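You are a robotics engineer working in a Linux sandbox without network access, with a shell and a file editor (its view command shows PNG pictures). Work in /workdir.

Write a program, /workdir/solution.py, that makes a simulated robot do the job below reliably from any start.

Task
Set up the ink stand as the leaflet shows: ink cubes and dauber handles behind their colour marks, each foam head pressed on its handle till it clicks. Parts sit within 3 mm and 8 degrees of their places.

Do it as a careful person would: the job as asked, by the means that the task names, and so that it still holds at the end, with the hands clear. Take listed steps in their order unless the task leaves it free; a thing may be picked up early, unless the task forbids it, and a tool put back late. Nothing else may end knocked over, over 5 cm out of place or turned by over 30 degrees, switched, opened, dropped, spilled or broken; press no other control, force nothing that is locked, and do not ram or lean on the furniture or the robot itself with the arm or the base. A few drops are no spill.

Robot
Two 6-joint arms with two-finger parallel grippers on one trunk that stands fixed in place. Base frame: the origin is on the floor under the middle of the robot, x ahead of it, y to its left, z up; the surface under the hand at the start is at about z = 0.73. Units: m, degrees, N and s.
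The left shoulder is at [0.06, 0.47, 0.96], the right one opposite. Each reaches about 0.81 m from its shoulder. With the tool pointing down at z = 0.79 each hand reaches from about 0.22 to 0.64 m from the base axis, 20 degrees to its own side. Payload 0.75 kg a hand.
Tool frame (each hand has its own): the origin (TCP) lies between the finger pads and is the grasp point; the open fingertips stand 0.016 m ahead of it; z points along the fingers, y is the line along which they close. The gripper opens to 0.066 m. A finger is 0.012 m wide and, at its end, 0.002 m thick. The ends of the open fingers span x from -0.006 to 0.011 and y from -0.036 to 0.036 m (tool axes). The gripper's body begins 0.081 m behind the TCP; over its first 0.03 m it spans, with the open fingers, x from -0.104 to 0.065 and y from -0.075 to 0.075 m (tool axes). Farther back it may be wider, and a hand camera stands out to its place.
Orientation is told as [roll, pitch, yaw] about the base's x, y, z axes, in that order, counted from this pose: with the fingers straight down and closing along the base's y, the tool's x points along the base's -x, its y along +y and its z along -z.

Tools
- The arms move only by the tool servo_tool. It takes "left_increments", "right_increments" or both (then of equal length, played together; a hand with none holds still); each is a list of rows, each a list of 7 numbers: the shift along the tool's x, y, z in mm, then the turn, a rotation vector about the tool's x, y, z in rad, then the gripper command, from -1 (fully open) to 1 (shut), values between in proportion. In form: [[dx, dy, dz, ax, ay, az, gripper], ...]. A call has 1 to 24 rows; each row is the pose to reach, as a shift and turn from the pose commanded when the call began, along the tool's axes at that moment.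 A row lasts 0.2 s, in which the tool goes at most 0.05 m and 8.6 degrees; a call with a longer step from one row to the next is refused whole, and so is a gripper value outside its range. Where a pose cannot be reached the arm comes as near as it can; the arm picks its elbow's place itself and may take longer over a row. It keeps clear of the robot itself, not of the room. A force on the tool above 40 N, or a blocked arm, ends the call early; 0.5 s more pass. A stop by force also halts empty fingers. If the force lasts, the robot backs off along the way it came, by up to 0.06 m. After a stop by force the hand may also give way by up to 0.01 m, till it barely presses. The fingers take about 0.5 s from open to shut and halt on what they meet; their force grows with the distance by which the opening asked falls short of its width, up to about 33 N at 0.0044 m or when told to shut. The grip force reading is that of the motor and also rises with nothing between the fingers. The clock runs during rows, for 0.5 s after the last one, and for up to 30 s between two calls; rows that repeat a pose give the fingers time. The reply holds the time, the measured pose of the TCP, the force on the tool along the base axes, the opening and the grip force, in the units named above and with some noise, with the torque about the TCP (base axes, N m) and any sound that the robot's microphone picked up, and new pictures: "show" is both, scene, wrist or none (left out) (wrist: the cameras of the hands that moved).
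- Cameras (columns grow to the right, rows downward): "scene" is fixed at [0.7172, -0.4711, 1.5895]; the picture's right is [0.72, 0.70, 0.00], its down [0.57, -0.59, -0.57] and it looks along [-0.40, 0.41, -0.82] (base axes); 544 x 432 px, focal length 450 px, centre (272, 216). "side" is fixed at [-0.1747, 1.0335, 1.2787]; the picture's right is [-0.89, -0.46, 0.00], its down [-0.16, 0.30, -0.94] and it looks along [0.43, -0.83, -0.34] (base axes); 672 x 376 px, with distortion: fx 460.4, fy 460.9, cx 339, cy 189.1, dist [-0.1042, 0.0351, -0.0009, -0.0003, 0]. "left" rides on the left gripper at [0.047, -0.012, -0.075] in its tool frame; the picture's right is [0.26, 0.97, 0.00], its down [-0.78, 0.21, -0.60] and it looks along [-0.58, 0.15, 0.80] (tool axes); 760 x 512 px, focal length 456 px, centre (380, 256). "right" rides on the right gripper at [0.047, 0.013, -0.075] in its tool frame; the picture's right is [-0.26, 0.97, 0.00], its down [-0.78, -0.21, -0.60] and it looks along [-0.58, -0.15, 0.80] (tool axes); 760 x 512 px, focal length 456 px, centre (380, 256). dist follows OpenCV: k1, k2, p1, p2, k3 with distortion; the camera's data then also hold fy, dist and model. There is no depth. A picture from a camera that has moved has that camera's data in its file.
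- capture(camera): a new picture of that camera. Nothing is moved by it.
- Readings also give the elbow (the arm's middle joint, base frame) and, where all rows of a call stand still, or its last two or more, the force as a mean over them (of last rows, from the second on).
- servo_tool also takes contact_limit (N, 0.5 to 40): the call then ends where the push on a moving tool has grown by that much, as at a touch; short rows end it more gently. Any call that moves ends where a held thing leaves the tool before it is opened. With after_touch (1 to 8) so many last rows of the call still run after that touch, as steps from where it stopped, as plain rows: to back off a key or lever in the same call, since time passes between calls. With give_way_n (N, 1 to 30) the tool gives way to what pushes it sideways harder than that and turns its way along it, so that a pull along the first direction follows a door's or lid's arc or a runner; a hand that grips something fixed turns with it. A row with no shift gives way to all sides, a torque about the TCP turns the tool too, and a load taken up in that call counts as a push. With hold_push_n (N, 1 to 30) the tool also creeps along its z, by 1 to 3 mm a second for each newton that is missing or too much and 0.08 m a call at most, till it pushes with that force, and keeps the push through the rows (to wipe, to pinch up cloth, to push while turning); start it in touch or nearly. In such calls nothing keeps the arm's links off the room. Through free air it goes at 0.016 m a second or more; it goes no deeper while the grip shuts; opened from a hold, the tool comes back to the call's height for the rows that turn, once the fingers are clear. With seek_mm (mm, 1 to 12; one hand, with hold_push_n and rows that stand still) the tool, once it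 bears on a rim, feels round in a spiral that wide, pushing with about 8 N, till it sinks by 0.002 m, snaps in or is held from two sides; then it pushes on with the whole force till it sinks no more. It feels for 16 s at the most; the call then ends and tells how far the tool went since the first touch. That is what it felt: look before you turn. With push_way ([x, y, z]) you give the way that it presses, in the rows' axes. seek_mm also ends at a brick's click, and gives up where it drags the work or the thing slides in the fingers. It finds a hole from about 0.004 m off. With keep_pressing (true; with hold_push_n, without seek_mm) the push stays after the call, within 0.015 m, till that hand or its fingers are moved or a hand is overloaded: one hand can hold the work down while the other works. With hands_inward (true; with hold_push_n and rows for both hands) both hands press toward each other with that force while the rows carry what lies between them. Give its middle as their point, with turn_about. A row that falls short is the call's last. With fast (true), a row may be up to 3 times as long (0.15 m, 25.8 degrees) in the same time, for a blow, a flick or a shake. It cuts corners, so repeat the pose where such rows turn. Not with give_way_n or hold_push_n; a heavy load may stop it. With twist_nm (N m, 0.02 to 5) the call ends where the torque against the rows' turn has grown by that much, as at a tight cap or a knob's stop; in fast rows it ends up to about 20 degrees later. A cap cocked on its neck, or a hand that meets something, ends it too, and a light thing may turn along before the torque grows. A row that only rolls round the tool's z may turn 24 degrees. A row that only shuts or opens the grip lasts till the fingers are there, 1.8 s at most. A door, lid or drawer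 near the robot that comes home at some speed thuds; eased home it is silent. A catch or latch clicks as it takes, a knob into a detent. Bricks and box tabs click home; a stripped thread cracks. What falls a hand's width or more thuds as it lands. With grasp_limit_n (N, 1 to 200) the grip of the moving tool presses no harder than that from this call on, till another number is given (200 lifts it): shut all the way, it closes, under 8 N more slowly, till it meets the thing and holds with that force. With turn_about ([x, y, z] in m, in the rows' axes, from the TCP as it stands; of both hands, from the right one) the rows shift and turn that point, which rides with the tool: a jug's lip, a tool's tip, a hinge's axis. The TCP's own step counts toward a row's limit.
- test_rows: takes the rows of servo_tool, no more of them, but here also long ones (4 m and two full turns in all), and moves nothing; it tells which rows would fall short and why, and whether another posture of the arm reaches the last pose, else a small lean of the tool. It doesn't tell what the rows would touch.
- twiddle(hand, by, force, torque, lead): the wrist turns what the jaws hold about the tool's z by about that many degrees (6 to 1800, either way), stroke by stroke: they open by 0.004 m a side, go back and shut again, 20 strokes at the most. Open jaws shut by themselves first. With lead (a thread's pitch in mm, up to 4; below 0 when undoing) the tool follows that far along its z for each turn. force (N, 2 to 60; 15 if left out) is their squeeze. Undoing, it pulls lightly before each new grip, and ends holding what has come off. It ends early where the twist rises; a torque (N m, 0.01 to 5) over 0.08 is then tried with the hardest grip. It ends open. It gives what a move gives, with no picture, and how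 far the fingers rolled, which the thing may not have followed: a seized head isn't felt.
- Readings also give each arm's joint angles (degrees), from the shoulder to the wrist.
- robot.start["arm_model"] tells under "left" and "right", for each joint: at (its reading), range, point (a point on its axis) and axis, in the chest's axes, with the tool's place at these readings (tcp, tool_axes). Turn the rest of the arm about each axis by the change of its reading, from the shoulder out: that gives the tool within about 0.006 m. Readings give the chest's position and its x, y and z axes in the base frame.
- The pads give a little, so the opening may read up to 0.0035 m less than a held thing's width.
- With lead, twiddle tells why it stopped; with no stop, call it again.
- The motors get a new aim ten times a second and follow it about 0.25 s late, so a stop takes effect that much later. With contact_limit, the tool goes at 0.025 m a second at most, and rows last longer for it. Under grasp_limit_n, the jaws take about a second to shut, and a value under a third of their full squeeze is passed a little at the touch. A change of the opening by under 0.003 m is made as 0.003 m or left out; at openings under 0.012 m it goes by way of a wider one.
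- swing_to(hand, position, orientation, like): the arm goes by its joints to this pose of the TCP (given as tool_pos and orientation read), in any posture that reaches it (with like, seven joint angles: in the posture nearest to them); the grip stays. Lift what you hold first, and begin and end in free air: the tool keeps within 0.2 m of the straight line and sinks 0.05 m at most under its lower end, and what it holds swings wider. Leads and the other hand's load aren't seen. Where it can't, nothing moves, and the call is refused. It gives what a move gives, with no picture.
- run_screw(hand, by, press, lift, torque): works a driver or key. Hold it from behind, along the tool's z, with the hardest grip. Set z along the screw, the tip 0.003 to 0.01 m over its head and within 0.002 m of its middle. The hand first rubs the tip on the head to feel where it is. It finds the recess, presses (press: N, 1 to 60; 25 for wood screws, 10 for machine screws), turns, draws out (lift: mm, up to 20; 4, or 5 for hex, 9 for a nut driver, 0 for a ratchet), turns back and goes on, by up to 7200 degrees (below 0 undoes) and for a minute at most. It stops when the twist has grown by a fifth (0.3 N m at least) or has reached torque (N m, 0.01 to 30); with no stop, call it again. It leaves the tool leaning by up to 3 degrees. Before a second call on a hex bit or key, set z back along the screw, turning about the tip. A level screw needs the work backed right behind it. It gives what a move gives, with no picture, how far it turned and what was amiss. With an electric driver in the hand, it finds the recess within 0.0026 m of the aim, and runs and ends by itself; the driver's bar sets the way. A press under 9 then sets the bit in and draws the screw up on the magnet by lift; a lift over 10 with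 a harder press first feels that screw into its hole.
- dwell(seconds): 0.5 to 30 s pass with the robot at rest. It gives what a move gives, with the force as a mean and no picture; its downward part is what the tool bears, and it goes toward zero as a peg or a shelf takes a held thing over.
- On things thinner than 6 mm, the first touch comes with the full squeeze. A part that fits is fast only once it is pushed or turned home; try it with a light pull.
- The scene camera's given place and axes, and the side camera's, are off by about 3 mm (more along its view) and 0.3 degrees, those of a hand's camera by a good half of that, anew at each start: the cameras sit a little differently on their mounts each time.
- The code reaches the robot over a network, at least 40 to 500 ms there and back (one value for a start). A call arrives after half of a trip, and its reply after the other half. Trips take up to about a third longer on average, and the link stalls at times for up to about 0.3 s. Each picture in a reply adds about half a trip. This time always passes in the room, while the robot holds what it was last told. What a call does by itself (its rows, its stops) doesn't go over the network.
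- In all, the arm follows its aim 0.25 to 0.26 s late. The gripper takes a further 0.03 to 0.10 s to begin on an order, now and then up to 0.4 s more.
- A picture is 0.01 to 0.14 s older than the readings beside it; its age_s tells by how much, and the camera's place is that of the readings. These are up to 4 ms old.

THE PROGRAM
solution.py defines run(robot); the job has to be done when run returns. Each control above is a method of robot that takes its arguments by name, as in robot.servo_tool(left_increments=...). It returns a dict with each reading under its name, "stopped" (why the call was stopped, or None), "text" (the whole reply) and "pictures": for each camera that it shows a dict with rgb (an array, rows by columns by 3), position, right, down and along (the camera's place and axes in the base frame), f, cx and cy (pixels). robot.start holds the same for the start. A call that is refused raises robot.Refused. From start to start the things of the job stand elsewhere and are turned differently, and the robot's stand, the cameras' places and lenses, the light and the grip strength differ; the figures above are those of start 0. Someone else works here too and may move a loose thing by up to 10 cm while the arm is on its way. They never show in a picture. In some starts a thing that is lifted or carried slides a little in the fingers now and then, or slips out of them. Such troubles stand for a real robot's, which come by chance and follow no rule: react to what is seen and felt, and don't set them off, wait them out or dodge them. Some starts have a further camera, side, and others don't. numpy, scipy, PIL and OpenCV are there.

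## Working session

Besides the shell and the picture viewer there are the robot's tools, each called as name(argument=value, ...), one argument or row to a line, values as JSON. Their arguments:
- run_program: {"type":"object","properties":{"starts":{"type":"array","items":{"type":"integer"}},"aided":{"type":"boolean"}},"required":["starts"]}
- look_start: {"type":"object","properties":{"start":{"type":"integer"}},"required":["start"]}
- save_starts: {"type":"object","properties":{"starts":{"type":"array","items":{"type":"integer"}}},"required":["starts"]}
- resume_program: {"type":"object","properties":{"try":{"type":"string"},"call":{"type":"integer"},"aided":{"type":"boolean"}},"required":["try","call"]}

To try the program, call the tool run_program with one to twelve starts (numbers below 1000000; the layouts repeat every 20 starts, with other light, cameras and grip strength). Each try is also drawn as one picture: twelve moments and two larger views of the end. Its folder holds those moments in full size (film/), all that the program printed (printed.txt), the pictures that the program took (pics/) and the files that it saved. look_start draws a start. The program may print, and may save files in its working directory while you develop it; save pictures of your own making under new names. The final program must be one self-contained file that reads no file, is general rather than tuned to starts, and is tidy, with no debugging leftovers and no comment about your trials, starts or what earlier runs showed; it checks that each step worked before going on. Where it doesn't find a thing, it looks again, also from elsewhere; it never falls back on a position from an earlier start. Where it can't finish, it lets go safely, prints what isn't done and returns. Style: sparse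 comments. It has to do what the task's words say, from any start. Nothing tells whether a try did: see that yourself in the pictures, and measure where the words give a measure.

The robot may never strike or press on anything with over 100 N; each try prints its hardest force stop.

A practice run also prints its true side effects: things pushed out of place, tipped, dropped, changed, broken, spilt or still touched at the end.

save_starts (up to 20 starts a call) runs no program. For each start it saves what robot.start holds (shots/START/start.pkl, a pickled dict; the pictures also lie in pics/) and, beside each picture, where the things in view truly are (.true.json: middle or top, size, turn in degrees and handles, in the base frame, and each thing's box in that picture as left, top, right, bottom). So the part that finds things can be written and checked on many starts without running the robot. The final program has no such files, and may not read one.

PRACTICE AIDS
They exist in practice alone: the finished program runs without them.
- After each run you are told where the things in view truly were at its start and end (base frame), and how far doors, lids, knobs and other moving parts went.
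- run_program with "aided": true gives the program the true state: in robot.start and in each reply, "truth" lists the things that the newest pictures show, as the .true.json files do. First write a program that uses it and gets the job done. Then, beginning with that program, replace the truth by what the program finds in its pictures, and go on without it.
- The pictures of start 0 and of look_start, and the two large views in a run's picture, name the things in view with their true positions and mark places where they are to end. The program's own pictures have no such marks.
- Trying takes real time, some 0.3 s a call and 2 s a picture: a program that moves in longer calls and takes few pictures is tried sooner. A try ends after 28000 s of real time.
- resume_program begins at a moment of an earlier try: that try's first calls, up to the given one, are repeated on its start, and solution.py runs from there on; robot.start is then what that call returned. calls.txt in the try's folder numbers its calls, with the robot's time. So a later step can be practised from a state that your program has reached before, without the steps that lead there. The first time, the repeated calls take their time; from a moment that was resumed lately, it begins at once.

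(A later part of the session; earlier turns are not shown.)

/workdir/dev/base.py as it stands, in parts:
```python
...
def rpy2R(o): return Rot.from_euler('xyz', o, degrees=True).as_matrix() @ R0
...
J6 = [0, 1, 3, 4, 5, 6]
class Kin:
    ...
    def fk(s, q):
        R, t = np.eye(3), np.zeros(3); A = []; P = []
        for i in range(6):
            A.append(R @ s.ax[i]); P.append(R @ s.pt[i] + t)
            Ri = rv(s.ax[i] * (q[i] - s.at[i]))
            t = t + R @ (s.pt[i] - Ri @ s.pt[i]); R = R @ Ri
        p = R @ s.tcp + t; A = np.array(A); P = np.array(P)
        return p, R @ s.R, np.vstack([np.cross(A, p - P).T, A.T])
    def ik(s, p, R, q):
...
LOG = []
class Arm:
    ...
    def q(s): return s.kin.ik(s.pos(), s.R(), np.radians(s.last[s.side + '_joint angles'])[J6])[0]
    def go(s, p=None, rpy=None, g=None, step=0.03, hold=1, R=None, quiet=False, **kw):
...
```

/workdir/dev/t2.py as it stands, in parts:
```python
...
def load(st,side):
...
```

View /workdir/v/a.png

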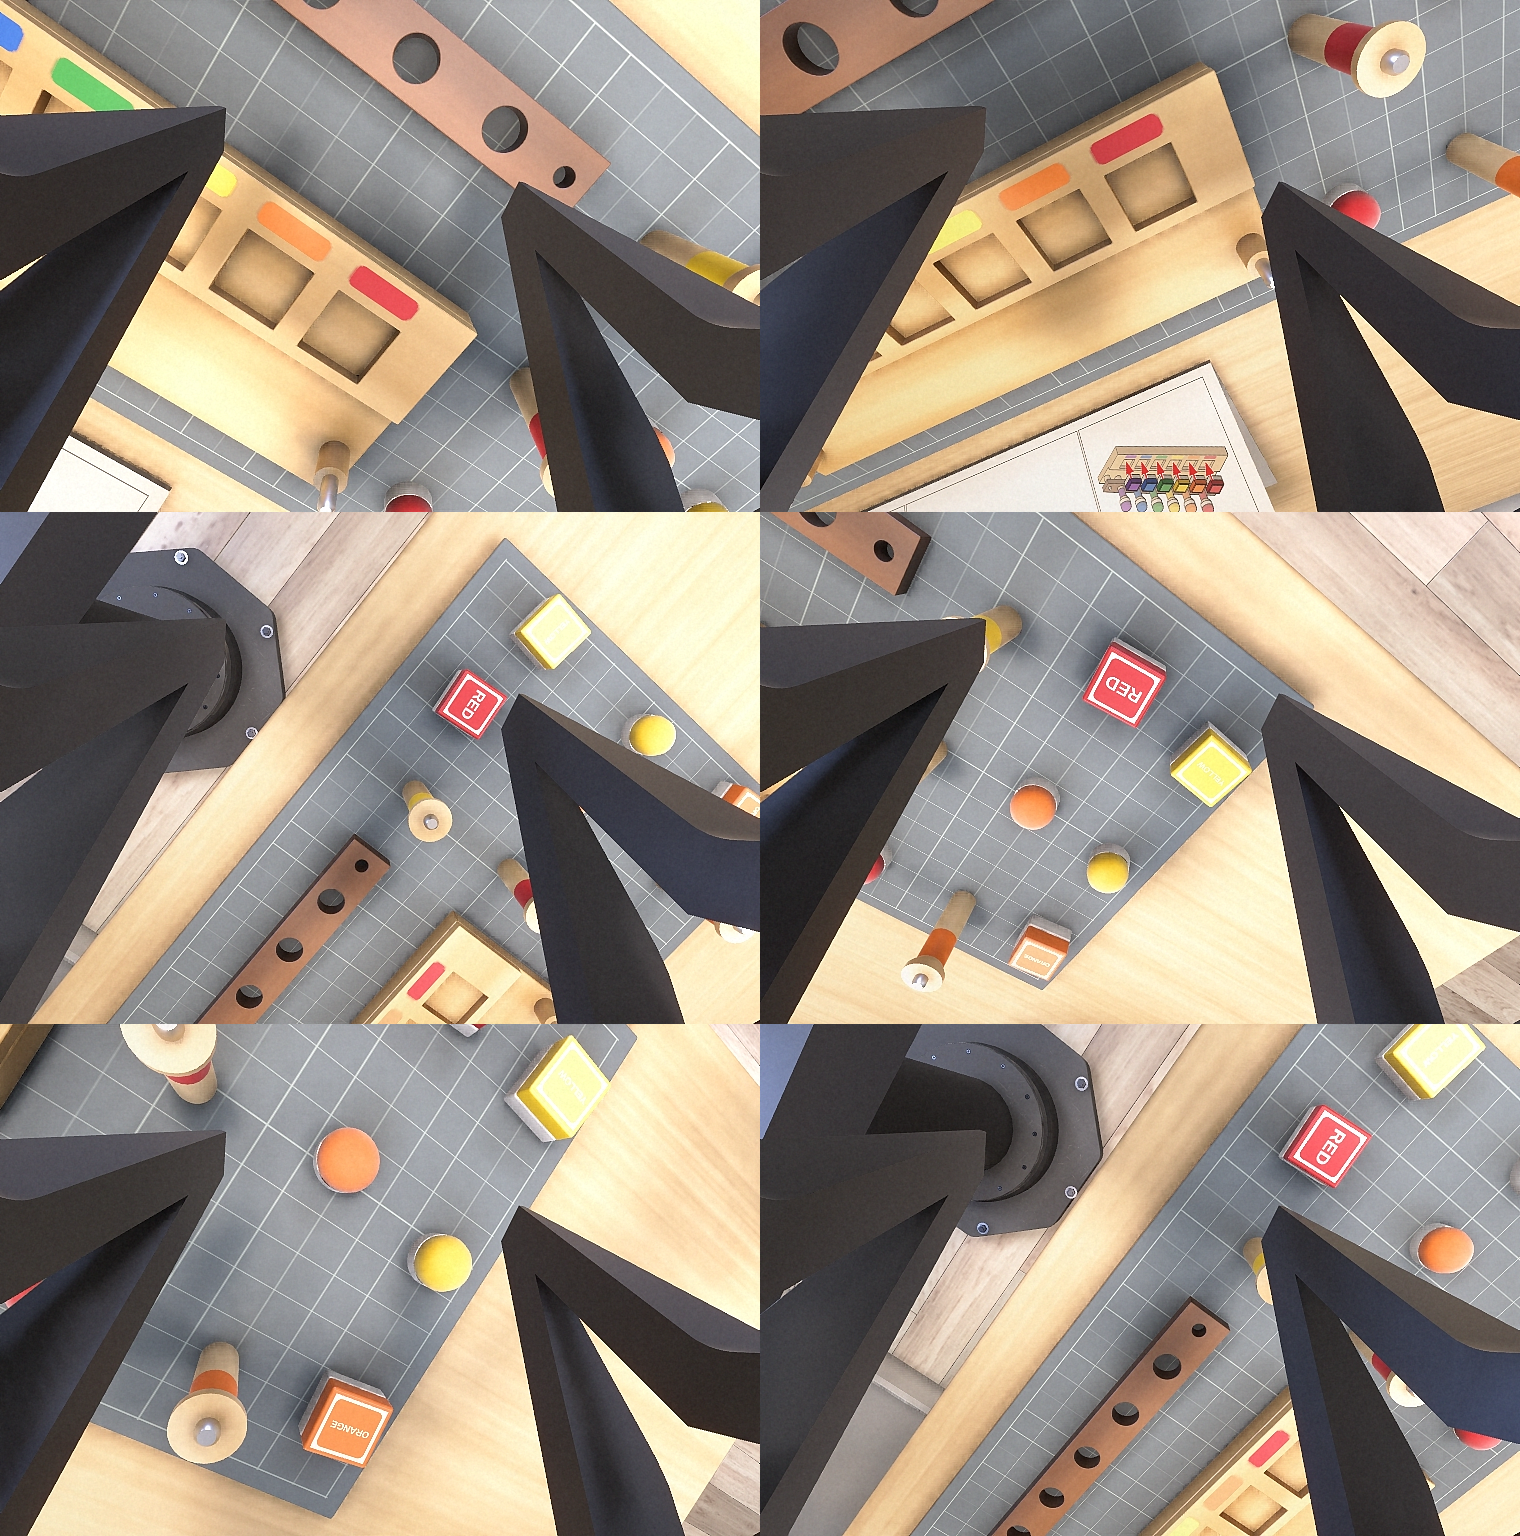

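```bash
cd /workdir && cut -c1-125 runs/005_start2/printed.txt | sed -n 3,84p; python -c "
import pickle,numpy as np
s=pickle.load(open('shots/0/start.pkl','rb')); print(s['arm_model']['left']['range'])
import json
for i in range(20):
    t=json.load(open(f'shots/{i}/pics/000_scene.true.json'))['things']
    b=[x for x in t if 'base' in x['name']][0]; r=[x for x in t if 'rail' in x['name']]
    print(i,b['centre'][:2],b['yaw'],r and (r[0]['centre'][:2],r[0]['yaw']))
"
```

```text
arrive 3.8 [-0.8  1.5  5.5] [-0.11 -0.32 -0.58  0.11  1.47 -0.25] [41.5, 29.9, 0.0, 80.6, 0.1, 70.1, 41.4] [2.0, -2.5, 5.5] [
dwell 4.9 [-0.9  1.6  5.2] [-0.08 -0.28 -0.58  0.03  1.5  -0.2 ] [41.5, 29.9, 0.0, 80.7, 0.1, 70.1, 41.4] [1.3, -1.7, 5.4] [0
dwell 5.9 [-1.1  1.8  4.9] [-0.09 -0.31 -0.47  0.03  1.42 -0.2 ] [41.5, 29.9, 0.0, 80.7, 0.1, 70.1, 41.4] [1.5, -1.2, 4.4] [0
dwell 7.0 [-1.2  1.9  4.6] [-0.09 -0.32 -0.4   0.03  1.35 -0.2 ] [41.5, 29.9, 0.0, 80.7, 0.1, 70.1, 41.4] [0.9, -1.4, 3.8] [0
dwell 8.1 [-1.3  1.9  4.4] [-0.11 -0.27 -0.44  0.1   1.42 -0.24] [41.5, 30.0, 0.0, 80.7, 0.1, 70.0, 41.4] [-0.6, 1.2, 3.2] [0
dwell 9.1 [-1.   1.9  4.3] [-0.13 -0.22 -0.5   0.1   1.43 -0.27] [41.5, 30.0, 0.0, 80.8, 0.1, 70.0, 41.4] [-1.4, 0.7, 3.4] [0
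dwell 10.2 [-1.1  1.9  4.1] [-0.09 -0.17 -0.54  0.02  1.49 -0.2 ] [41.5, 30.0, 0.0, 80.8, 0.1, 70.0, 41.4] [-1.7, 1.7, 3.9] [
dwell 13.8 [-1.4  1.9  3.6] [-0.1  -0.13 -0.51  0.09  1.49 -0.23] [41.5, 30.0, 0.0, 80.8, 0.1, 70.0, 41.4] [-1.2, 0.8, 1.9] [
dwell 17.3 [-1.1  1.4  2.5] [-0.05 -0.09 -0.35  0.03  1.08 -0.06] [41.6, 30.1, 0.0, 80.9, 0.1, 69.7, 41.4] [4.2, -3.6, 3.3] [
zero 18.1 [-1.2  1.5  2.3] [-0.05 -0.1  -0.29  0.03  1.03 -0.07] [41.6, 30.1, 0.0, 80.9, 0.1, 69.7, 41.4] [3.7, -3.0, 4.4] [0
zero 18.9 [-1.3  1.6  2.2] [-0.05 -0.12 -0.24  0.03  1.   -0.07] [41.6, 30.1, 0.0, 81.0, 0.1, 69.7, 41.4] [4.7, -2.6, 2.4] [0
zero 19.7 [-1.4  1.6  2. ] [-0.05 -0.12 -0.2   0.03  0.96 -0.06] [41.6, 30.1, 0.0, 81.0, 0.1, 69.7, 41.4] [3.1, -2.5, 3.5] [0
zero 20.5 [-1.4  1.8  2. ] [-0.06 -0.15 -0.16  0.03  0.94 -0.18] [41.6, 30.1, 0.0, 81.0, 0.1, 69.6, 41.4] [3.4, -0.7, 2.7] [0
zero 21.2 [-1.5  1.9  1.9] [-0.06 -0.07 -0.26  0.02  1.11 -0.17] [41.6, 30.1, 0.0, 81.0, 0.1, 69.6, 41.4] [3.2, -1.7, 2.7] [0
zero 22.0 [-1.5  1.9  1.8] [-0.06 -0.07 -0.25  0.02  1.1  -0.17] [41.6, 30.1, 0.0, 81.0, 0.1, 69.6, 41.4] [2.1, -2.0, 3.0] [0
zero8 24.4 [-1.9  2.2  1.5] [-0.06 -0.14 -0.07  0.02  0.99 -0.17] [41.6, 30.1, 0.0, 81.1, 0.1, 69.6, 41.4] [1.7, -1.1, 1.4] [
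zero8 26.8 [-2.1  2.3  1.3] [-0.05 -0.16  0.02  0.02  0.93 -0.16] [41.6, 30.1, 0.0, 81.1, 0.1, 69.6, 41.4] [1.5, -1.5, 1.4] [
zero8 29.1 [-2.2  2.4  1. ] [-0.02 -0.12  0.01 -0.06  0.96 -0.1 ] [41.6, 30.1, 0.0, 81.2, 0.0, 69.6, 41.4] [0.6, -1.3, 0.9] [
zero8 31.5 [-2.1  2.3  1. ] [-0.04 -0.05 -0.11  0.01  1.09 -0.15] [41.6, 30.1, 0.0, 81.2, 0.0, 69.6, 41.4] [0.3, -1.1, 1.7] [
ax0 [420.7 150.  880. ] 32.3 [-2.8  2.3  0.9] [ 0.01 -0.14  0.06  0.01  1.   -0.1 ] [41.6, 30.1, 0.0, 81.2, 0.0, 69.6, 41.4] 
ax0 [421.4 150.  880. ] 33.1 [-3.5  2.2  1. ] [ 0.07 -0.23  0.2   0.01  0.95 -0.03] [41.6, 30.1, 0.0, 81.2, 0.0, 69.6, 41.4] 
ax0 [422.1 150.  880. ] 33.9 [-3.7  1.8  0.5] [ 0.13 -0.17  0.2   0.01  0.89  0.02] [41.6, 30.3, 0.0, 81.0, 0.0, 69.6, 41.4] 
ax0 [422.8 150.  880. ] 34.7 [-4.4  1.6  0.5] [ 0.23 -0.3   0.41 -0.05  0.73  0.14] [41.6, 30.3, 0.0, 81.0, 0.0, 69.6, 41.4] 
ax0 [423.5 150.  880. ] 35.5 [-3.9  1.7  1.2] [ 0.18 -0.29  0.26 -0.05  0.88  0.19] [41.5, 30.4, 0.0, 80.6, 0.0, 69.9, 41.4] 
ax0 [424.2 150.  880. ] 36.3 [-3.5  1.1  1. ] [ 0.17 -0.19  0.13  0.02  0.84  0.16] [41.5, 30.7, 0.0, 80.2, 0.0, 69.9, 41.4] 
ax0 [424.9 150.  880. ] 37.1 [-3.9  1.   1.1] [ 0.21 -0.24  0.19  0.02  0.83  0.2 ] [41.5, 30.7, 0.0, 80.2, 0.0, 70.0, 41.4] 
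ax0 [425.6 150.  880. ] 37.8 [-4.5  0.9  1.2] [ 0.26 -0.32  0.31  0.02  0.79  0.25] [41.4, 30.7, 0.0, 80.2, 0.0, 70.0, 41.4] 
ax0 [424.9 150.  880. ] 38.6 [-3.7  0.9  1.2] [ 0.2  -0.21  0.12  0.02  0.87  0.19] [41.4, 30.7, 0.0, 80.1, 0.0, 70.0, 41.4] 
ax0 [424.2 150.  880. ] 39.4 [-2.8  0.6  1.4] [ 0.16 -0.06 -0.18  0.02  1.02  0.15] [41.4, 30.7, 0.0, 80.1, 0.0, 70.0, 41.4] 
ax0 [423.5 150.  880. ] 40.2 [-2.   0.6  1.4] [ 0.09  0.06 -0.38  0.02  1.1   0.08] [41.4, 30.7, 0.0, 80.1, 0.0, 70.0, 41.4] 
ax0 [422.8 150.  880. ] 41.0 [-1.3  0.6  1.4] [ 0.04  0.15 -0.55  0.02  1.18  0.03] [41.4, 30.7, 0.0, 80.1, 0.0, 70.0, 41.4] 
ax0 [422.1 150.  880. ] 41.7 [-0.6  0.7  1.3] [-0.02  0.25 -0.69  0.02  1.22 -0.03] [41.4, 30.7, 0.0, 80.1, 0.0, 70.0, 41.4] 
ax0 [421.4 150.  880. ] 42.5 [0.  0.7 1.2] [-0.07  0.34 -0.82  0.02  1.27 -0.08] [41.4, 30.7, 0.0, 80.1, 0.0, 70.0, 41.4] [6.
ax0 [420.7 150.  880. ] 43.3 [0.6 0.8 1. ] [-0.13  0.42 -0.93  0.02  1.29 -0.14] [41.4, 30.7, 0.0, 80.1, 0.0, 70.0, 41.4] [4.
ax0 [420. 150. 880.] 44.1 [0.9 1.2 0.2] [-0.16  0.52 -0.93 -0.06  1.26 -0.14] [41.5, 30.7, 0.0, 80.3, 0.0, 69.9, 41.4] [6.5, 
ax0 [419.3 150.  880. ] 44.9 [ 1.   1.6 -0.5] [-0.2   0.62 -0.96 -0.07  1.33 -0.18] [41.5, 30.7, 0.0, 80.4, 0.0, 69.9, 41.4] 
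ax0 [418.6 150.  880. ] 45.6 [ 0.4  0.3 -0.7] [-0.03  0.71 -1.08 -0.06  1.36 -0.12] [41.7, 30.7, 0.0, 80.5, 0.0, 69.8, 41.5] 
ax0 [417.9 150.  880. ] 46.4 [-0.1  1.1 -1.9] [-0.09  0.77 -0.93 -0.    1.37 -0.19] [41.7, 30.7, 0.0, 80.8, 0.0, 69.8, 41.6] 
ax0 [417.2 150.  880. ] 47.2 [ 0.5  1.1 -2. ] [-0.14  0.86 -1.07 -0.    1.41 -0.24] [41.7, 30.7, 0.0, 80.8, 0.0, 69.7, 41.6] 
ax1 [417.2 150.7 880. ] 48.0 [-0.1  1.  -3.2] [-0.08  0.97 -1.01 -0.01  1.38 -0.18] [41.7, 30.7, 0.0, 81.1, 0.0, 69.6, 41.6] 
ax1 [417.2 151.4 880. ] 48.7 [-1.1  1.1 -4.3] [-0.    0.99 -0.81 -0.02  1.31 -0.11] [41.7, 30.7, 0.0, 81.3, 0.0, 69.6, 41.6] 
ax1 [417.2 152.1 880. ] 49.5 [-1.2  0.5 -4.4] [ 0.06  1.06 -0.91 -0.02  1.34 -0.04] [41.7, 30.6, 0.0, 81.4, 0.0, 69.5, 41.6] 
ax1 [417.2 152.8 880. ] 50.3 [-1.7  0.3 -5.2] [ 0.12  1.17 -0.93 -0.03  1.39  0.02] [41.7, 30.6, 0.0, 81.6, 0.0, 69.5, 41.6] 
ax1 [417.2 153.5 880. ] 51.1 [-1.8 -0.3 -5.2] [ 0.18  1.23 -1.03 -0.03  1.43  0.08] [41.7, 30.6, 0.0, 81.6, 0.0, 69.4, 41.6] 
ax1 [417.2 154.2 880. ] 51.9 [-1.8 -0.9 -5.1] [ 0.24  1.29 -1.16 -0.03  1.49  0.13] [41.7, 30.6, 0.0, 81.6, 0.0, 69.4, 41.6] 
ax1 [417.2 154.9 880. ] 52.6 [-2.  -0.5 -6.6] [ 0.22  1.42 -1.07 -0.04  1.42  0.22] [41.6, 30.6, 0.0, 81.9, 0.0, 69.2, 41.5] 
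ax1 [417.2 155.6 880. ] 53.4 [-2.8 -0.1 -7.2] [ 0.22  1.35 -0.83  0.03  1.31  0.19] [41.6, 30.5, 0.0, 82.2, 0.0, 69.2, 41.5] 
ax1 [417.2 154.9 880. ] 54.4 [-2.9  0.7 -7.1] [ 0.16  1.24 -0.64  0.03  1.25  0.13] [41.6, 30.5, 0.0, 82.2, 0.0, 69.2, 41.5] 
ax1 [417.2 154.2 880. ] 55.1 [-2.9  1.4 -7. ] [ 0.09  1.14 -0.51  0.03  1.2   0.07] [41.6, 30.5, 0.0, 82.3, 0.0, 69.2, 41.5] 
ax1 [417.2 153.5 880. ] 55.9 [-2.9  2.1 -6.9] [ 0.06  1.   -0.28 -0.04  1.05  0.06] [41.6, 30.4, 0.0, 82.3, 0.0, 69.1, 41.5] 
ax1 [417.2 152.8 880. ] 56.7 [-2.9  2.8 -6.8] [-0.01  0.91 -0.15 -0.04  1.   -0.  ] [41.6, 30.4, 0.0, 82.3, 0.0, 69.1, 41.5] 
ax1 [417.2 152.1 880. ] 57.5 [-2.9  3.5 -6.7] [-0.07  0.82 -0.01 -0.04  0.96 -0.07] [41.6, 30.4, 0.0, 82.3, 0.0, 69.1, 41.5] 
ax1 [417.2 151.4 880. ] 58.3 [-2.8  3.8 -6.6] [-0.1   0.79  0.02 -0.04  0.96 -0.2 ] [41.6, 30.4, 0.0, 82.3, 0.0, 69.1, 41.5] 
ax1 [417.2 150.7 880. ] 59.0 [-2.7  4.3 -6.1] [-0.15  0.7   0.07 -0.04  1.   -0.25] [41.6, 30.4, 0.0, 82.2, 0.0, 69.2, 41.5] 
ax1 [417.2 150.  880. ] 59.8 [-3.3  4.1 -5.9] [-0.09  0.54  0.31 -0.03  0.78 -0.19] [41.8, 30.4, 0.0, 82.1, 0.0, 69.2, 41.6] 
ax1 [417.2 149.3 880. ] 60.6 [-2.8  3.9 -4.4] [-0.09  0.47  0.12 -0.1   0.97 -0.16] [41.8, 30.4, 0.0, 81.9, 0.0, 69.3, 41.7] 
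ax1 [417.2 148.6 880. ] 61.4 [-3.5  3.3 -4. ] [-0.01  0.37  0.2  -0.01  0.92 -0.11] [42.0, 30.4, 0.0, 81.8, 0.0, 69.4, 41.8] 
ax1 [417.2 147.9 880. ] 62.2 [-2.5  3.1 -2.6] [-0.05  0.29  0.05 -0.07  0.93 -0.13] [42.0, 30.4, 0.0, 81.5, 0.0, 69.5, 41.8] 
ax1 [417.2 147.2 880. ] 62.9 [-2.4  3.6 -2.5] [-0.1   0.23  0.12 -0.07  0.91 -0.18] [42.0, 30.4, 0.0, 81.4, 0.0, 69.5, 41.8] 
ax2 [417.2 147.2 880.7] 63.7 [-2.3  3.1 -2.7] [-0.06  0.32  0.01 -0.07  0.94 -0.14] [42.0, 30.4, 0.0, 81.3, 0.0, 69.6, 41.8] 
ax2 [417.2 147.2 881.4] 64.5 [-2.1  3.3 -2.8] [-0.13  0.29  0.09  0.    0.83 -0.23] [42.0, 30.4, 0.0, 81.2, 0.0, 69.7, 41.8] 
ax2 [417.2 147.2 882.1] 65.3 [-2.3  3.5 -3.4] [-0.13  0.37  0.07 -0.    0.9  -0.23] [42.0, 30.4, 0.0, 81.2, 0.0, 69.8, 41.8] 
ax2 [417.2 147.2 882.8] 66.1 [-2.3  3.4 -3.9] [-0.12  0.42  0.09 -0.    0.84 -0.22] [42.0, 30.4, 0.0, 81.1, 0.0, 69.8, 41.8] 
ax2 [417.2 147.2 883.5] 66.8 [-2.5  3.7 -4.5] [-0.1   0.44  0.18 -0.08  0.79 -0.18] [42.0, 30.4, 0.0, 81.1, 0.0, 70.0, 41.8] 
ax2 [417.2 147.2 884.2] 67.6 [-2.7  3.4 -5.1] [-0.05  0.49  0.21 -0.08  0.71 -0.13] [42.0, 30.4, 0.0, 81.1, 0.0, 70.0, 41.8] 
ax2 [417.2 147.2 884.9] 68.4 [-2.7  3.5 -4.8] [-0.06  0.55  0.05 -0.09  0.95 -0.14] [42.0, 30.4, 0.0, 80.9, 0.0, 70.3, 41.8] 
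ax2 [417.2 147.2 885.6] 69.2 [-2.8  3.5 -5.3] [-0.08  0.62  0.04 -0.02  0.97 -0.18] [42.0, 30.4, 0.0, 80.9, 0.0, 70.4, 41.9] 
ax2 [417.2 147.2 884.9] 70.0 [-2.7  3.4 -4.4] [-0.05  0.53  0.   -0.09  1.02 -0.13] [42.0, 30.4, 0.0, 80.8, 0.0, 70.4, 41.9] 
ax2 [417.2 147.2 884.2] 70.7 [-2.6  3.3 -3.4] [-0.08  0.44 -0.05 -0.01  1.1  -0.19] [42.0, 30.4, 0.0, 80.8, 0.0, 70.4, 41.9] 
ax2 [417.2 147.2 883.5] 71.5 [-2.5  3.2 -2.6] [-0.08  0.41 -0.16 -0.01  1.24 -0.19] [42.0, 30.4, 0.0, 80.8, 0.0, 70.4, 41.9] 
ax2 [417.2 147.2 882.8] 72.3 [-2.4  3.1 -1.8] [-0.08  0.38 -0.27 -0.01  1.38 -0.18] [42.0, 30.4, 0.0, 80.8, 0.0, 70.4, 41.9] 
ax2 [417.2 147.2 882.1] 73.1 [-2.   2.5 -1. ] [-0.03  0.31 -0.32 -0.07  1.28 -0.11] [42.0, 30.4, 0.0, 80.8, 0.0, 70.2, 41.9] 
ax2 [417.2 147.2 881.4] 73.8 [-1.8  2.4 -0.3] [-0.07  0.26 -0.37  0.01  1.32 -0.18] [42.0, 30.4, 0.0, 80.8, 0.0, 70.1, 41.9] 
ax2 [417.2 147.2 880.7] 74.6 [-1.7  2.2  0.4] [-0.03  0.2  -0.41 -0.06  1.35 -0.12] [42.0, 30.4, 0.0, 80.8, 0.0, 70.1, 41.9] 
ax2 [417.2 147.2 880. ] 75.4 [-1.2  1.9  1. ] [-0.05  0.17 -0.49 -0.06  1.31 -0.13] [42.0, 30.4, 0.0, 80.8, 0.0, 69.9, 41.9] 
ax2 [417.2 147.2 879.3] 76.2 [-1.1  1.7  1.6] [-0.04  0.16 -0.6  -0.06  1.43 -0.12] [42.1, 30.4, 0.0, 80.8, 0.0, 69.8, 41.9] 
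ax2 [417.2 147.2 878.6] 77.0 [-1.1  1.7  2.2] [-0.04  0.12 -0.65 -0.06  1.52 -0.12] [42.1, 30.4, 0.0, 80.8, 0.0, 69.8, 41.9] 
ax2 [417.2 147.2 877.9] 77.8 [-0.7  1.1  2.8] [-0.03  0.02 -0.61 -0.04  1.29 -0.11] [42.1, 30.4, 0.0, 80.8, 0.0, 69.6, 41.9] 
ax2 [417.2 147.2 877.2] 78.5 [-0.6  1.   3.4] [-0.02  0.   -0.7  -0.04  1.4  -0.11] [42.1, 30.4, 0.0, 80.8, 0.0, 69.5, 41.9] 
left cmd [0.36 0.2  0.98] [ 0. 20.  0.] got [0.3576, 0.2006, 0.9727] [1.7, 21.4, 0.4] F [0.9, -0.8, -6.9] w 0.066 0.0 t 80.7 
left cmd [0.42 0.12 0.9 ] [  0.   0. -30.] got [0.4167, 0.1234, 0.902] [0.3, 1.1, -30.0] F [-10.6, 12.6, -0.9] w 0.066 0.0 t 
left cmd [0.4  0.22 0.9 ] [ 8. 10. 30.] got [0.4005, 0.2191, 0.895] [9.1, 10.4, 29.5] F [13.1, -8.7, -2.5] w 0.066 0.1 t 86.2
[[-175.0, 175.0], [-104.0, 70.0], [0.0, 0.0], [2.0, 178.0], [-175.0, 175.0], [-105.0, 126.0], [-175.0, 175.0]]
0 [0.48, -0.02] -90.0 ([0.324, -0.023], -114.0)
1 [0.58, -0.12] -90.0 ([0.445, -0.12], -90.0)
2 [0.425, -0.028] -90.0 ([0.29, -0.028], -90.0)
3 [0.404, -0.037] 96.0 ([0.292, -0.033], -89.0)
4 [0.524, -0.127] -89.0 ([0.389, -0.129], -89.0)
5 [0.531, -0.018] -90.0 ([0.396, -0.018], -90.0)
6 [0.48, -0.02] -90.0 ([0.345, -0.02], -90.0)
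7 [0.58, -0.02] -90.0 ([0.445, -0.02], -90.0)
8 [0.53, -0.02] -90.0 ([0.395, -0.02], -90.0)
9 [0.424, -0.076] -90.0 ([0.289, -0.076], -90.0)
10 [0.48, -0.07] -90.0 ([0.345, -0.07], -90.0)
11 [0.53, -0.02] -90.0 ([0.395, -0.02], -90.0)
12 [0.48, -0.12] -90.0 ([0.345, -0.12], -90.0)
13 [0.43, -0.029] -90.0 ([0.295, -0.03], -90.0)
14 [0.48, -0.02] -90.0 ([0.307, 0.002], 111.0)
15 [0.519, -0.035] -89.0 ([0.384, -0.038], -89.0)
16 [0.429, -0.029] -90.0 ([0.294, -0.029], -90.0)
17 [0.47, -0.038] -88.0 ([0.311, -0.039], -78.0)
18 [0.43, -0.02] -90.0 ([0.262, -0.031], -98.0)
19 [0.475, -0.033] -89.0 ([0.34, -0.035], -89.0)
```

```bash
cd /workdir && cat dev/base.py > solution.py && cat >> solution.py <<'EOF'
def run(robot):
    LOG.append({k: v for k, v in robot.start.items() if k != 'pictures'})
    L, R = Arm(robot, 'left'), Arm(robot, 'right')
    rng = np.random.default_rng(1)
    R.go([0.30, -0.30, 1.0], [0, 0, 0], quiet=True)
    sig = np.radians([0.5, 1.6, 1.5, 0.7, 0.8, 0.7])
    for A, p, o in ((L, [0.42, 0.15, 0.90], [0, 0, 0]), (L, [0.54, 0.05, 0.90], [0, -25, -40]), (R, [0.45, -0.15, 0.90], [0, 0, 30])):
        if A is R: L.go([0.30, 0.30, 1.0], [0, 0, 0], quiet=True)
        A.go(p, o, hold=2)
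        q0 = A.kin.ik(A.cp, A.cR, A.q())[0]; qc = q0.copy()
        for k in range(110):
            m = rng.random(6) < 0.7
            qc = np.where(m, q0 + sig * rng.uniform(-1.3, 1.3, 6), qc)
            pp, RR, _ = A.kin.fk(qc)
            A.go(pp, R=RR, quiet=True, hold=0 if k % 2 else 2)
            if k % 5 == 4: A.go(quiet=True, hold=0)
    pickle.dump(LOG, open('log.pkl', 'wb'))
EOF
```

```text
(no output)
```

run_program(
  starts=[2,6],
)

```text
start 2: the program ran to its end; ended at 394 s after 401 calls; force stops 0; side effects: none; picture: runs/006_start2/film.png
truly, at the start (base frame, m): ink stand base middle [0.425, -0.028, 0.765], turned -90.0 degrees; dauber rail middle [0.29, -0.028, 0.745], turned -90.0 degrees; ink cube middle [0.274, 0.248, 0.75], turned -83.0 degrees; dauber handle middle [0.378, 0.18, 0.775], turned -90.0 degrees; ink cube middle [0.47, 0.311, 0.75], turned -83.0 degrees; dauber handle middle [0.475, 0.248, 0.775], turned -90.0 degrees; ink cube middle [0.284, 0.313, 0.75], turned -95.0 degrees; dauber handle middle [0.288, 0.18, 0.775], turned -90.0 degrees; ink cube middle [0.374, -0.306, 0.75], turned -82.0 degrees; dauber handle middle [0.467, -0.37, 0.775], turned -90.0 degrees; ink cube middle [0.477, -0.303, 0.75], turned -103.0 degrees; dauber handle middle [0.281, -0.3, 0.775], turned -90.0 degrees; ink cube middle [0.283, -0.367, 0.75], turned -95.0 degrees; dauber handle middle [0.374, -0.367, 0.775], turned -90.0 degrees; foam head middle [0.476, 0.179, 0.751], turned -90.0 degrees; foam head middle [0.369, 0.247, 0.751], turned -90.0 degrees
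truly, at the end (base frame, m): ink stand base middle [0.425, -0.028, 0.765], turned -90.0 degrees; dauber rail middle [0.29, -0.028, 0.745], turned -90.0 degrees; ink cube middle [0.274, 0.248, 0.75], turned -83.0 degrees; dauber handle middle [0.378, 0.18, 0.775], turned -90.0 degrees; ink cube middle [0.47, 0.311, 0.75], turned -83.0 degrees; dauber handle middle [0.475, 0.248, 0.775], turned -90.0 degrees; ink cube middle [0.284, 0.313, 0.75], turned -95.0 degrees; dauber handle middle [0.288, 0.18, 0.775], turned -90.0 degrees; ink cube middle [0.374, -0.306, 0.75], turned -82.0 degrees; dauber handle middle [0.467, -0.37, 0.775], turned -90.0 degrees; ink cube middle [0.477, -0.303, 0.75], turned -103.0 degrees; dauber handle middle [0.281, -0.3, 0.775], turned -90.0 degrees; ink cube middle [0.283, -0.367, 0.75], turned -95.0 degrees; dauber handle middle [0.374, -0.367, 0.775], turned -90.0 degrees; foam head middle [0.476, 0.179, 0.751], turned -90.0 degrees; foam head middle [0.369, 0.247, 0.751], turned -90.0 degrees
left cmd [0.42 0.15 0.9 ] [0. 0. 0.] got [0.4187, 0.1513, 0.9055] [0.4, 0.5, -0.1] F [2.0, -2.4, 5.6] w 0.066 0.1 t 4.0 None
left cmd [0.54 0.05 0.9 ] [  0. -25. -40.] got [0.537, 0.0505, 0.8966] [0.2, -23.2, -40.2] F [-15.9, 14.2, -0.2] w 0.066 0.0 t 133.0 None
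right cmd [ 0.45 -0.15  0.9 ] [ 0.  0. 30.] got [0.4474, -0.1539, 0.9001] [-0.1, 1.0, 29.8] F [-12.4, -10.1, -1.6] w 0.066 0.0 t 266.3 None

start 6: the program ran to its end; ended at 438 s after 401 calls; force stops 0; side effects: none; picture: runs/006_start6/film.png
truly, at the start (base frame, m): ink stand base middle [0.48, -0.02, 0.765], turned -90.0 degrees; dauber rail middle [0.345, -0.02, 0.745], turned -90.0 degrees; ink cube middle [0.329, 0.256, 0.75], turned -83.0 degrees; dauber handle middle [0.432, 0.188, 0.775], turned -90.0 degrees; ink cube middle [0.524, 0.319, 0.75], turned -83.0 degrees; dauber handle middle [0.53, 0.256, 0.775], turned -90.0 degrees; ink cube middle [0.339, 0.321, 0.75], turned -95.0 degrees; dauber handle middle [0.343, 0.189, 0.775], turned -90.0 degrees; ink cube middle [0.429, -0.298, 0.75], turned -82.0 degrees; dauber handle middle [0.521, -0.362, 0.775], turned -90.0 degrees; ink cube middle [0.531, -0.295, 0.75], turned -103.0 degrees; dauber handle middle [0.336, -0.292, 0.775], turned -90.0 degrees; ink cube middle [0.338, -0.359, 0.75], turned -95.0 degrees; dauber handle middle [0.429, -0.359, 0.775], turned -90.0 degrees; foam head middle [0.531, 0.187, 0.751], turned -90.0 degrees; foam head middle [0.424, 0.255, 0.751], turned -90.0 degrees
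truly, at the end (base frame, m): ink stand base middle [0.48, -0.02, 0.765], turned -90.0 degrees; dauber rail middle [0.345, -0.02, 0.745], turned -90.0 degrees; ink cube middle [0.329, 0.256, 0.75], turned -83.0 degrees; dauber handle middle [0.432, 0.188, 0.775], turned -90.0 degrees; ink cube middle [0.524, 0.319, 0.75], turned -83.0 degrees; dauber handle middle [0.53, 0.256, 0.775], turned -90.0 degrees; ink cube middle [0.339, 0.321, 0.75], turned -95.0 degrees; dauber handle middle [0.343, 0.189, 0.775], turned -90.0 degrees; ink cube middle [0.429, -0.298, 0.75], turned -82.0 degrees; dauber handle middle [0.521, -0.362, 0.775], turned -90.0 degrees; ink cube middle [0.531, -0.295, 0.75], turned -103.0 degrees; dauber handle middle [0.336, -0.292, 0.775], turned -90.0 degrees; ink cube middle [0.338, -0.359, 0.75], turned -95.0 degrees; dauber handle middle [0.429, -0.359, 0.775], turned -90.0 degrees; foam head middle [0.531, 0.187, 0.751], turned -90.0 degrees; foam head middle [0.424, 0.255, 0.751], turned -90.0 degrees
left cmd [0.42 0.15 0.9 ] [0. 0. 0.] got [0.4203, 0.1507, 0.906] [0.2, 0.4, 0.0] F [0.4, -0.4, 5.4] w 0.0659 0.0 t 4.5 None
left cmd [0.54 0.05 0.9 ] [  0. -25. -40.] got [0.5361, 0.0502, 0.8991] [0.2, -23.5, -40.1] F [-15.2, 14.0, -0.5] w 0.0659 0.0 t 147.9 None
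right cmd [ 0.45 -0.15  0.9 ] [ 0.  0. 30.] got [0.4479, -0.1533, 0.9001] [-0.1, 1.1, 30.0] F [-12.2, -10.2, -0.4] w 0.0659 0.0 t 295.5 None
```

```bash
cd /workdir && python -c "import matplotlib; print(matplotlib.__version__)"; cat > dev/f1.py <<'EOF'
exec(open('dev/base.py').read())
import cv2
rows=[]
for st in (2,6):
    L=pickle.load(open(f'runs/006_start{st}/log.pkl','rb'))
    kin={s:Kin(L[0],s) for s in ('left','right')}
    D=[]
    for l in L[1:]:
        s=l['side']; k=kin[s]
        q=k.ik(np.array(l[s+'_tool_pos']),rpy2R(l[s+'_orientation']),np.radians(l[s+'_joint angles'])[J6])[0]
        qc=k.ik(l['cp'],l['cR'],q)[0]
        J=k.fk(q)[2]
        tau=J.T@np.r_[l[s+'_ft_force'],l[s+'_torque']]
        D.append((q,qc,tau,np.radians(l[s+'_joint angles'])[J6]))
    segs=[D[2:134],D[135:267],D[269:]]
    for si,S in enumerate(segs):
        q=np.degrees([d[0] for d in S]); qc=np.degrees([d[1] for d in S]); tau=np.array([d[2] for d in S])
        print(st,si,'q-read',np.mean(q-np.degrees([d[3] for d in S]),0),np.std(q-np.degrees([d[3] for d in S]),0))
        K=[np.polyfit(np.radians(q-qc)[:,j],tau[:,j],1) for j in range(6)]
        print('   K',np.array([k[0] for k in K]),'zero at',np.degrees([-k[1]/k[0] for k in K]), 'res',np.array([np.std(tau[:,j]-np.polyval(K[j],np.radians(q-qc)[:,j])) for j in range(6)]))
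        if si==2 and st==6: continue
        row=[]
        for j in range(6):
            im=np.full((260,300,3),255,'u1'); sc=[1.2,4.5,4,1.6,2.5,1.6][j]
            f=lambda x,y:(int(150+x/sc*150),int(130-y/sc*2*130))
            for g in np.arange(-4,4.1,0.5):
                cv2.line(im,f(g,-9),f(g,9),(225,)*3 if g else (0,0,0)); cv2.line(im,f(-9,g),f(9,g),(225,)*3 if g else (0,0,0))
            for i in range(1,len(S)):
                cv2.circle(im,f(q[i-1,j]-qc[i,j],q[i,j]-qc[i,j]),2,(0,0,255) if abs(qc[i,j]-qc[i-1,j])>1e-3 else (255,0,0),-1)
            row.append(im)
        rows.append(np.hstack(row))
cv2.imwrite('v/a.png',np.vstack(rows))
EOF
python dev/f1.py
```

```text
2 0 q-read [-0.0012  0.0057 -0.0055 -0.0038  0.0091 -0.009 ] [0.0347 0.0409 0.0522 0.0366 0.0509 0.0449]
   K [ 51.663   90.1558 264.8535  18.961   52.8773   1.9955] zero at [-0.0057  0.5335 -0.5367 -0.0057  1.7236 -0.3073] res [0.2372 1.2856 1.8369 0.1314 1.6242 0.0349]
2 1 q-read [-0.0045  0.0078 -0.0386  0.005   0.0278 -0.0114] [0.0314 0.047  0.0841 0.0513 0.075  0.0672]
   K [ 37.5003  61.7614 162.3819   6.4933  55.2232   3.4897] zero at [-0.0194  0.6813 -0.872   0.111   1.7185 -0.1961] res [0.3448 1.9377 2.9929 0.1137 2.5256 0.0415]
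2 2 q-read [-0.0046  0.0052  0.0046 -0.0039 -0.0002 -0.0029] [0.0334 0.0413 0.0658 0.0387 0.0573 0.0445]
   K [ 30.5099  72.2852 203.0359  11.5733  36.3895   2.5007] zero at [ 0.0375  0.3393 -0.0658  0.0314  1.5409 -0.1377] res [0.2446 1.3799 2.3285 0.1249 1.8977 0.0279]
6 0 q-read [ 0.0133  0.0094 -0.0156 -0.0103  0.0077  0.0056] [0.0313 0.0398 0.053  0.0391 0.0562 0.0487]
   K [ 26.0641  84.1233 183.9713  23.0703  65.7822   1.4916] zero at [ 0.004   0.4748 -0.4592 -0.0456  1.5103 -0.3142] res [0.231  1.1536 2.0215 0.1291 1.5739 0.0377]
6 1 q-read [ 0.014   0.0089 -0.0168 -0.0175  0.0026  0.0131] [0.0335 0.0476 0.0759 0.0503 0.0679 0.0603]
   K [ 35.5368  45.4624 110.455   13.025  107.9249   4.8805] zero at [-0.105   0.6467 -0.667  -0.0176  1.6809 -0.2786] res [0.3781 1.8819 3.2518 0.1193 2.5785 0.0556]
6 2 q-read [-0.0055 -0.0062  0.0015 -0.0055 -0.0046 -0.0101] [0.0312 0.0442 0.0613 0.0396 0.0534 0.0463]
   K [ 18.247   74.5637 172.298   26.4169 -52.2943   2.0318] zero at [ 0.1371  0.5094 -0.1919  0.0823  0.3978 -0.1231] res [0.2605 1.4392 2.2083 0.1302 1.8023 0.0358]Traceback (most recent call last):
  File "<string>", line 1, in <module>
    import matplotlib; print(matplotlib.__version__)
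    ^^^^^^^^^^^^^^^^^
ModuleNotFoundError: No module named 'matplotlib'
```

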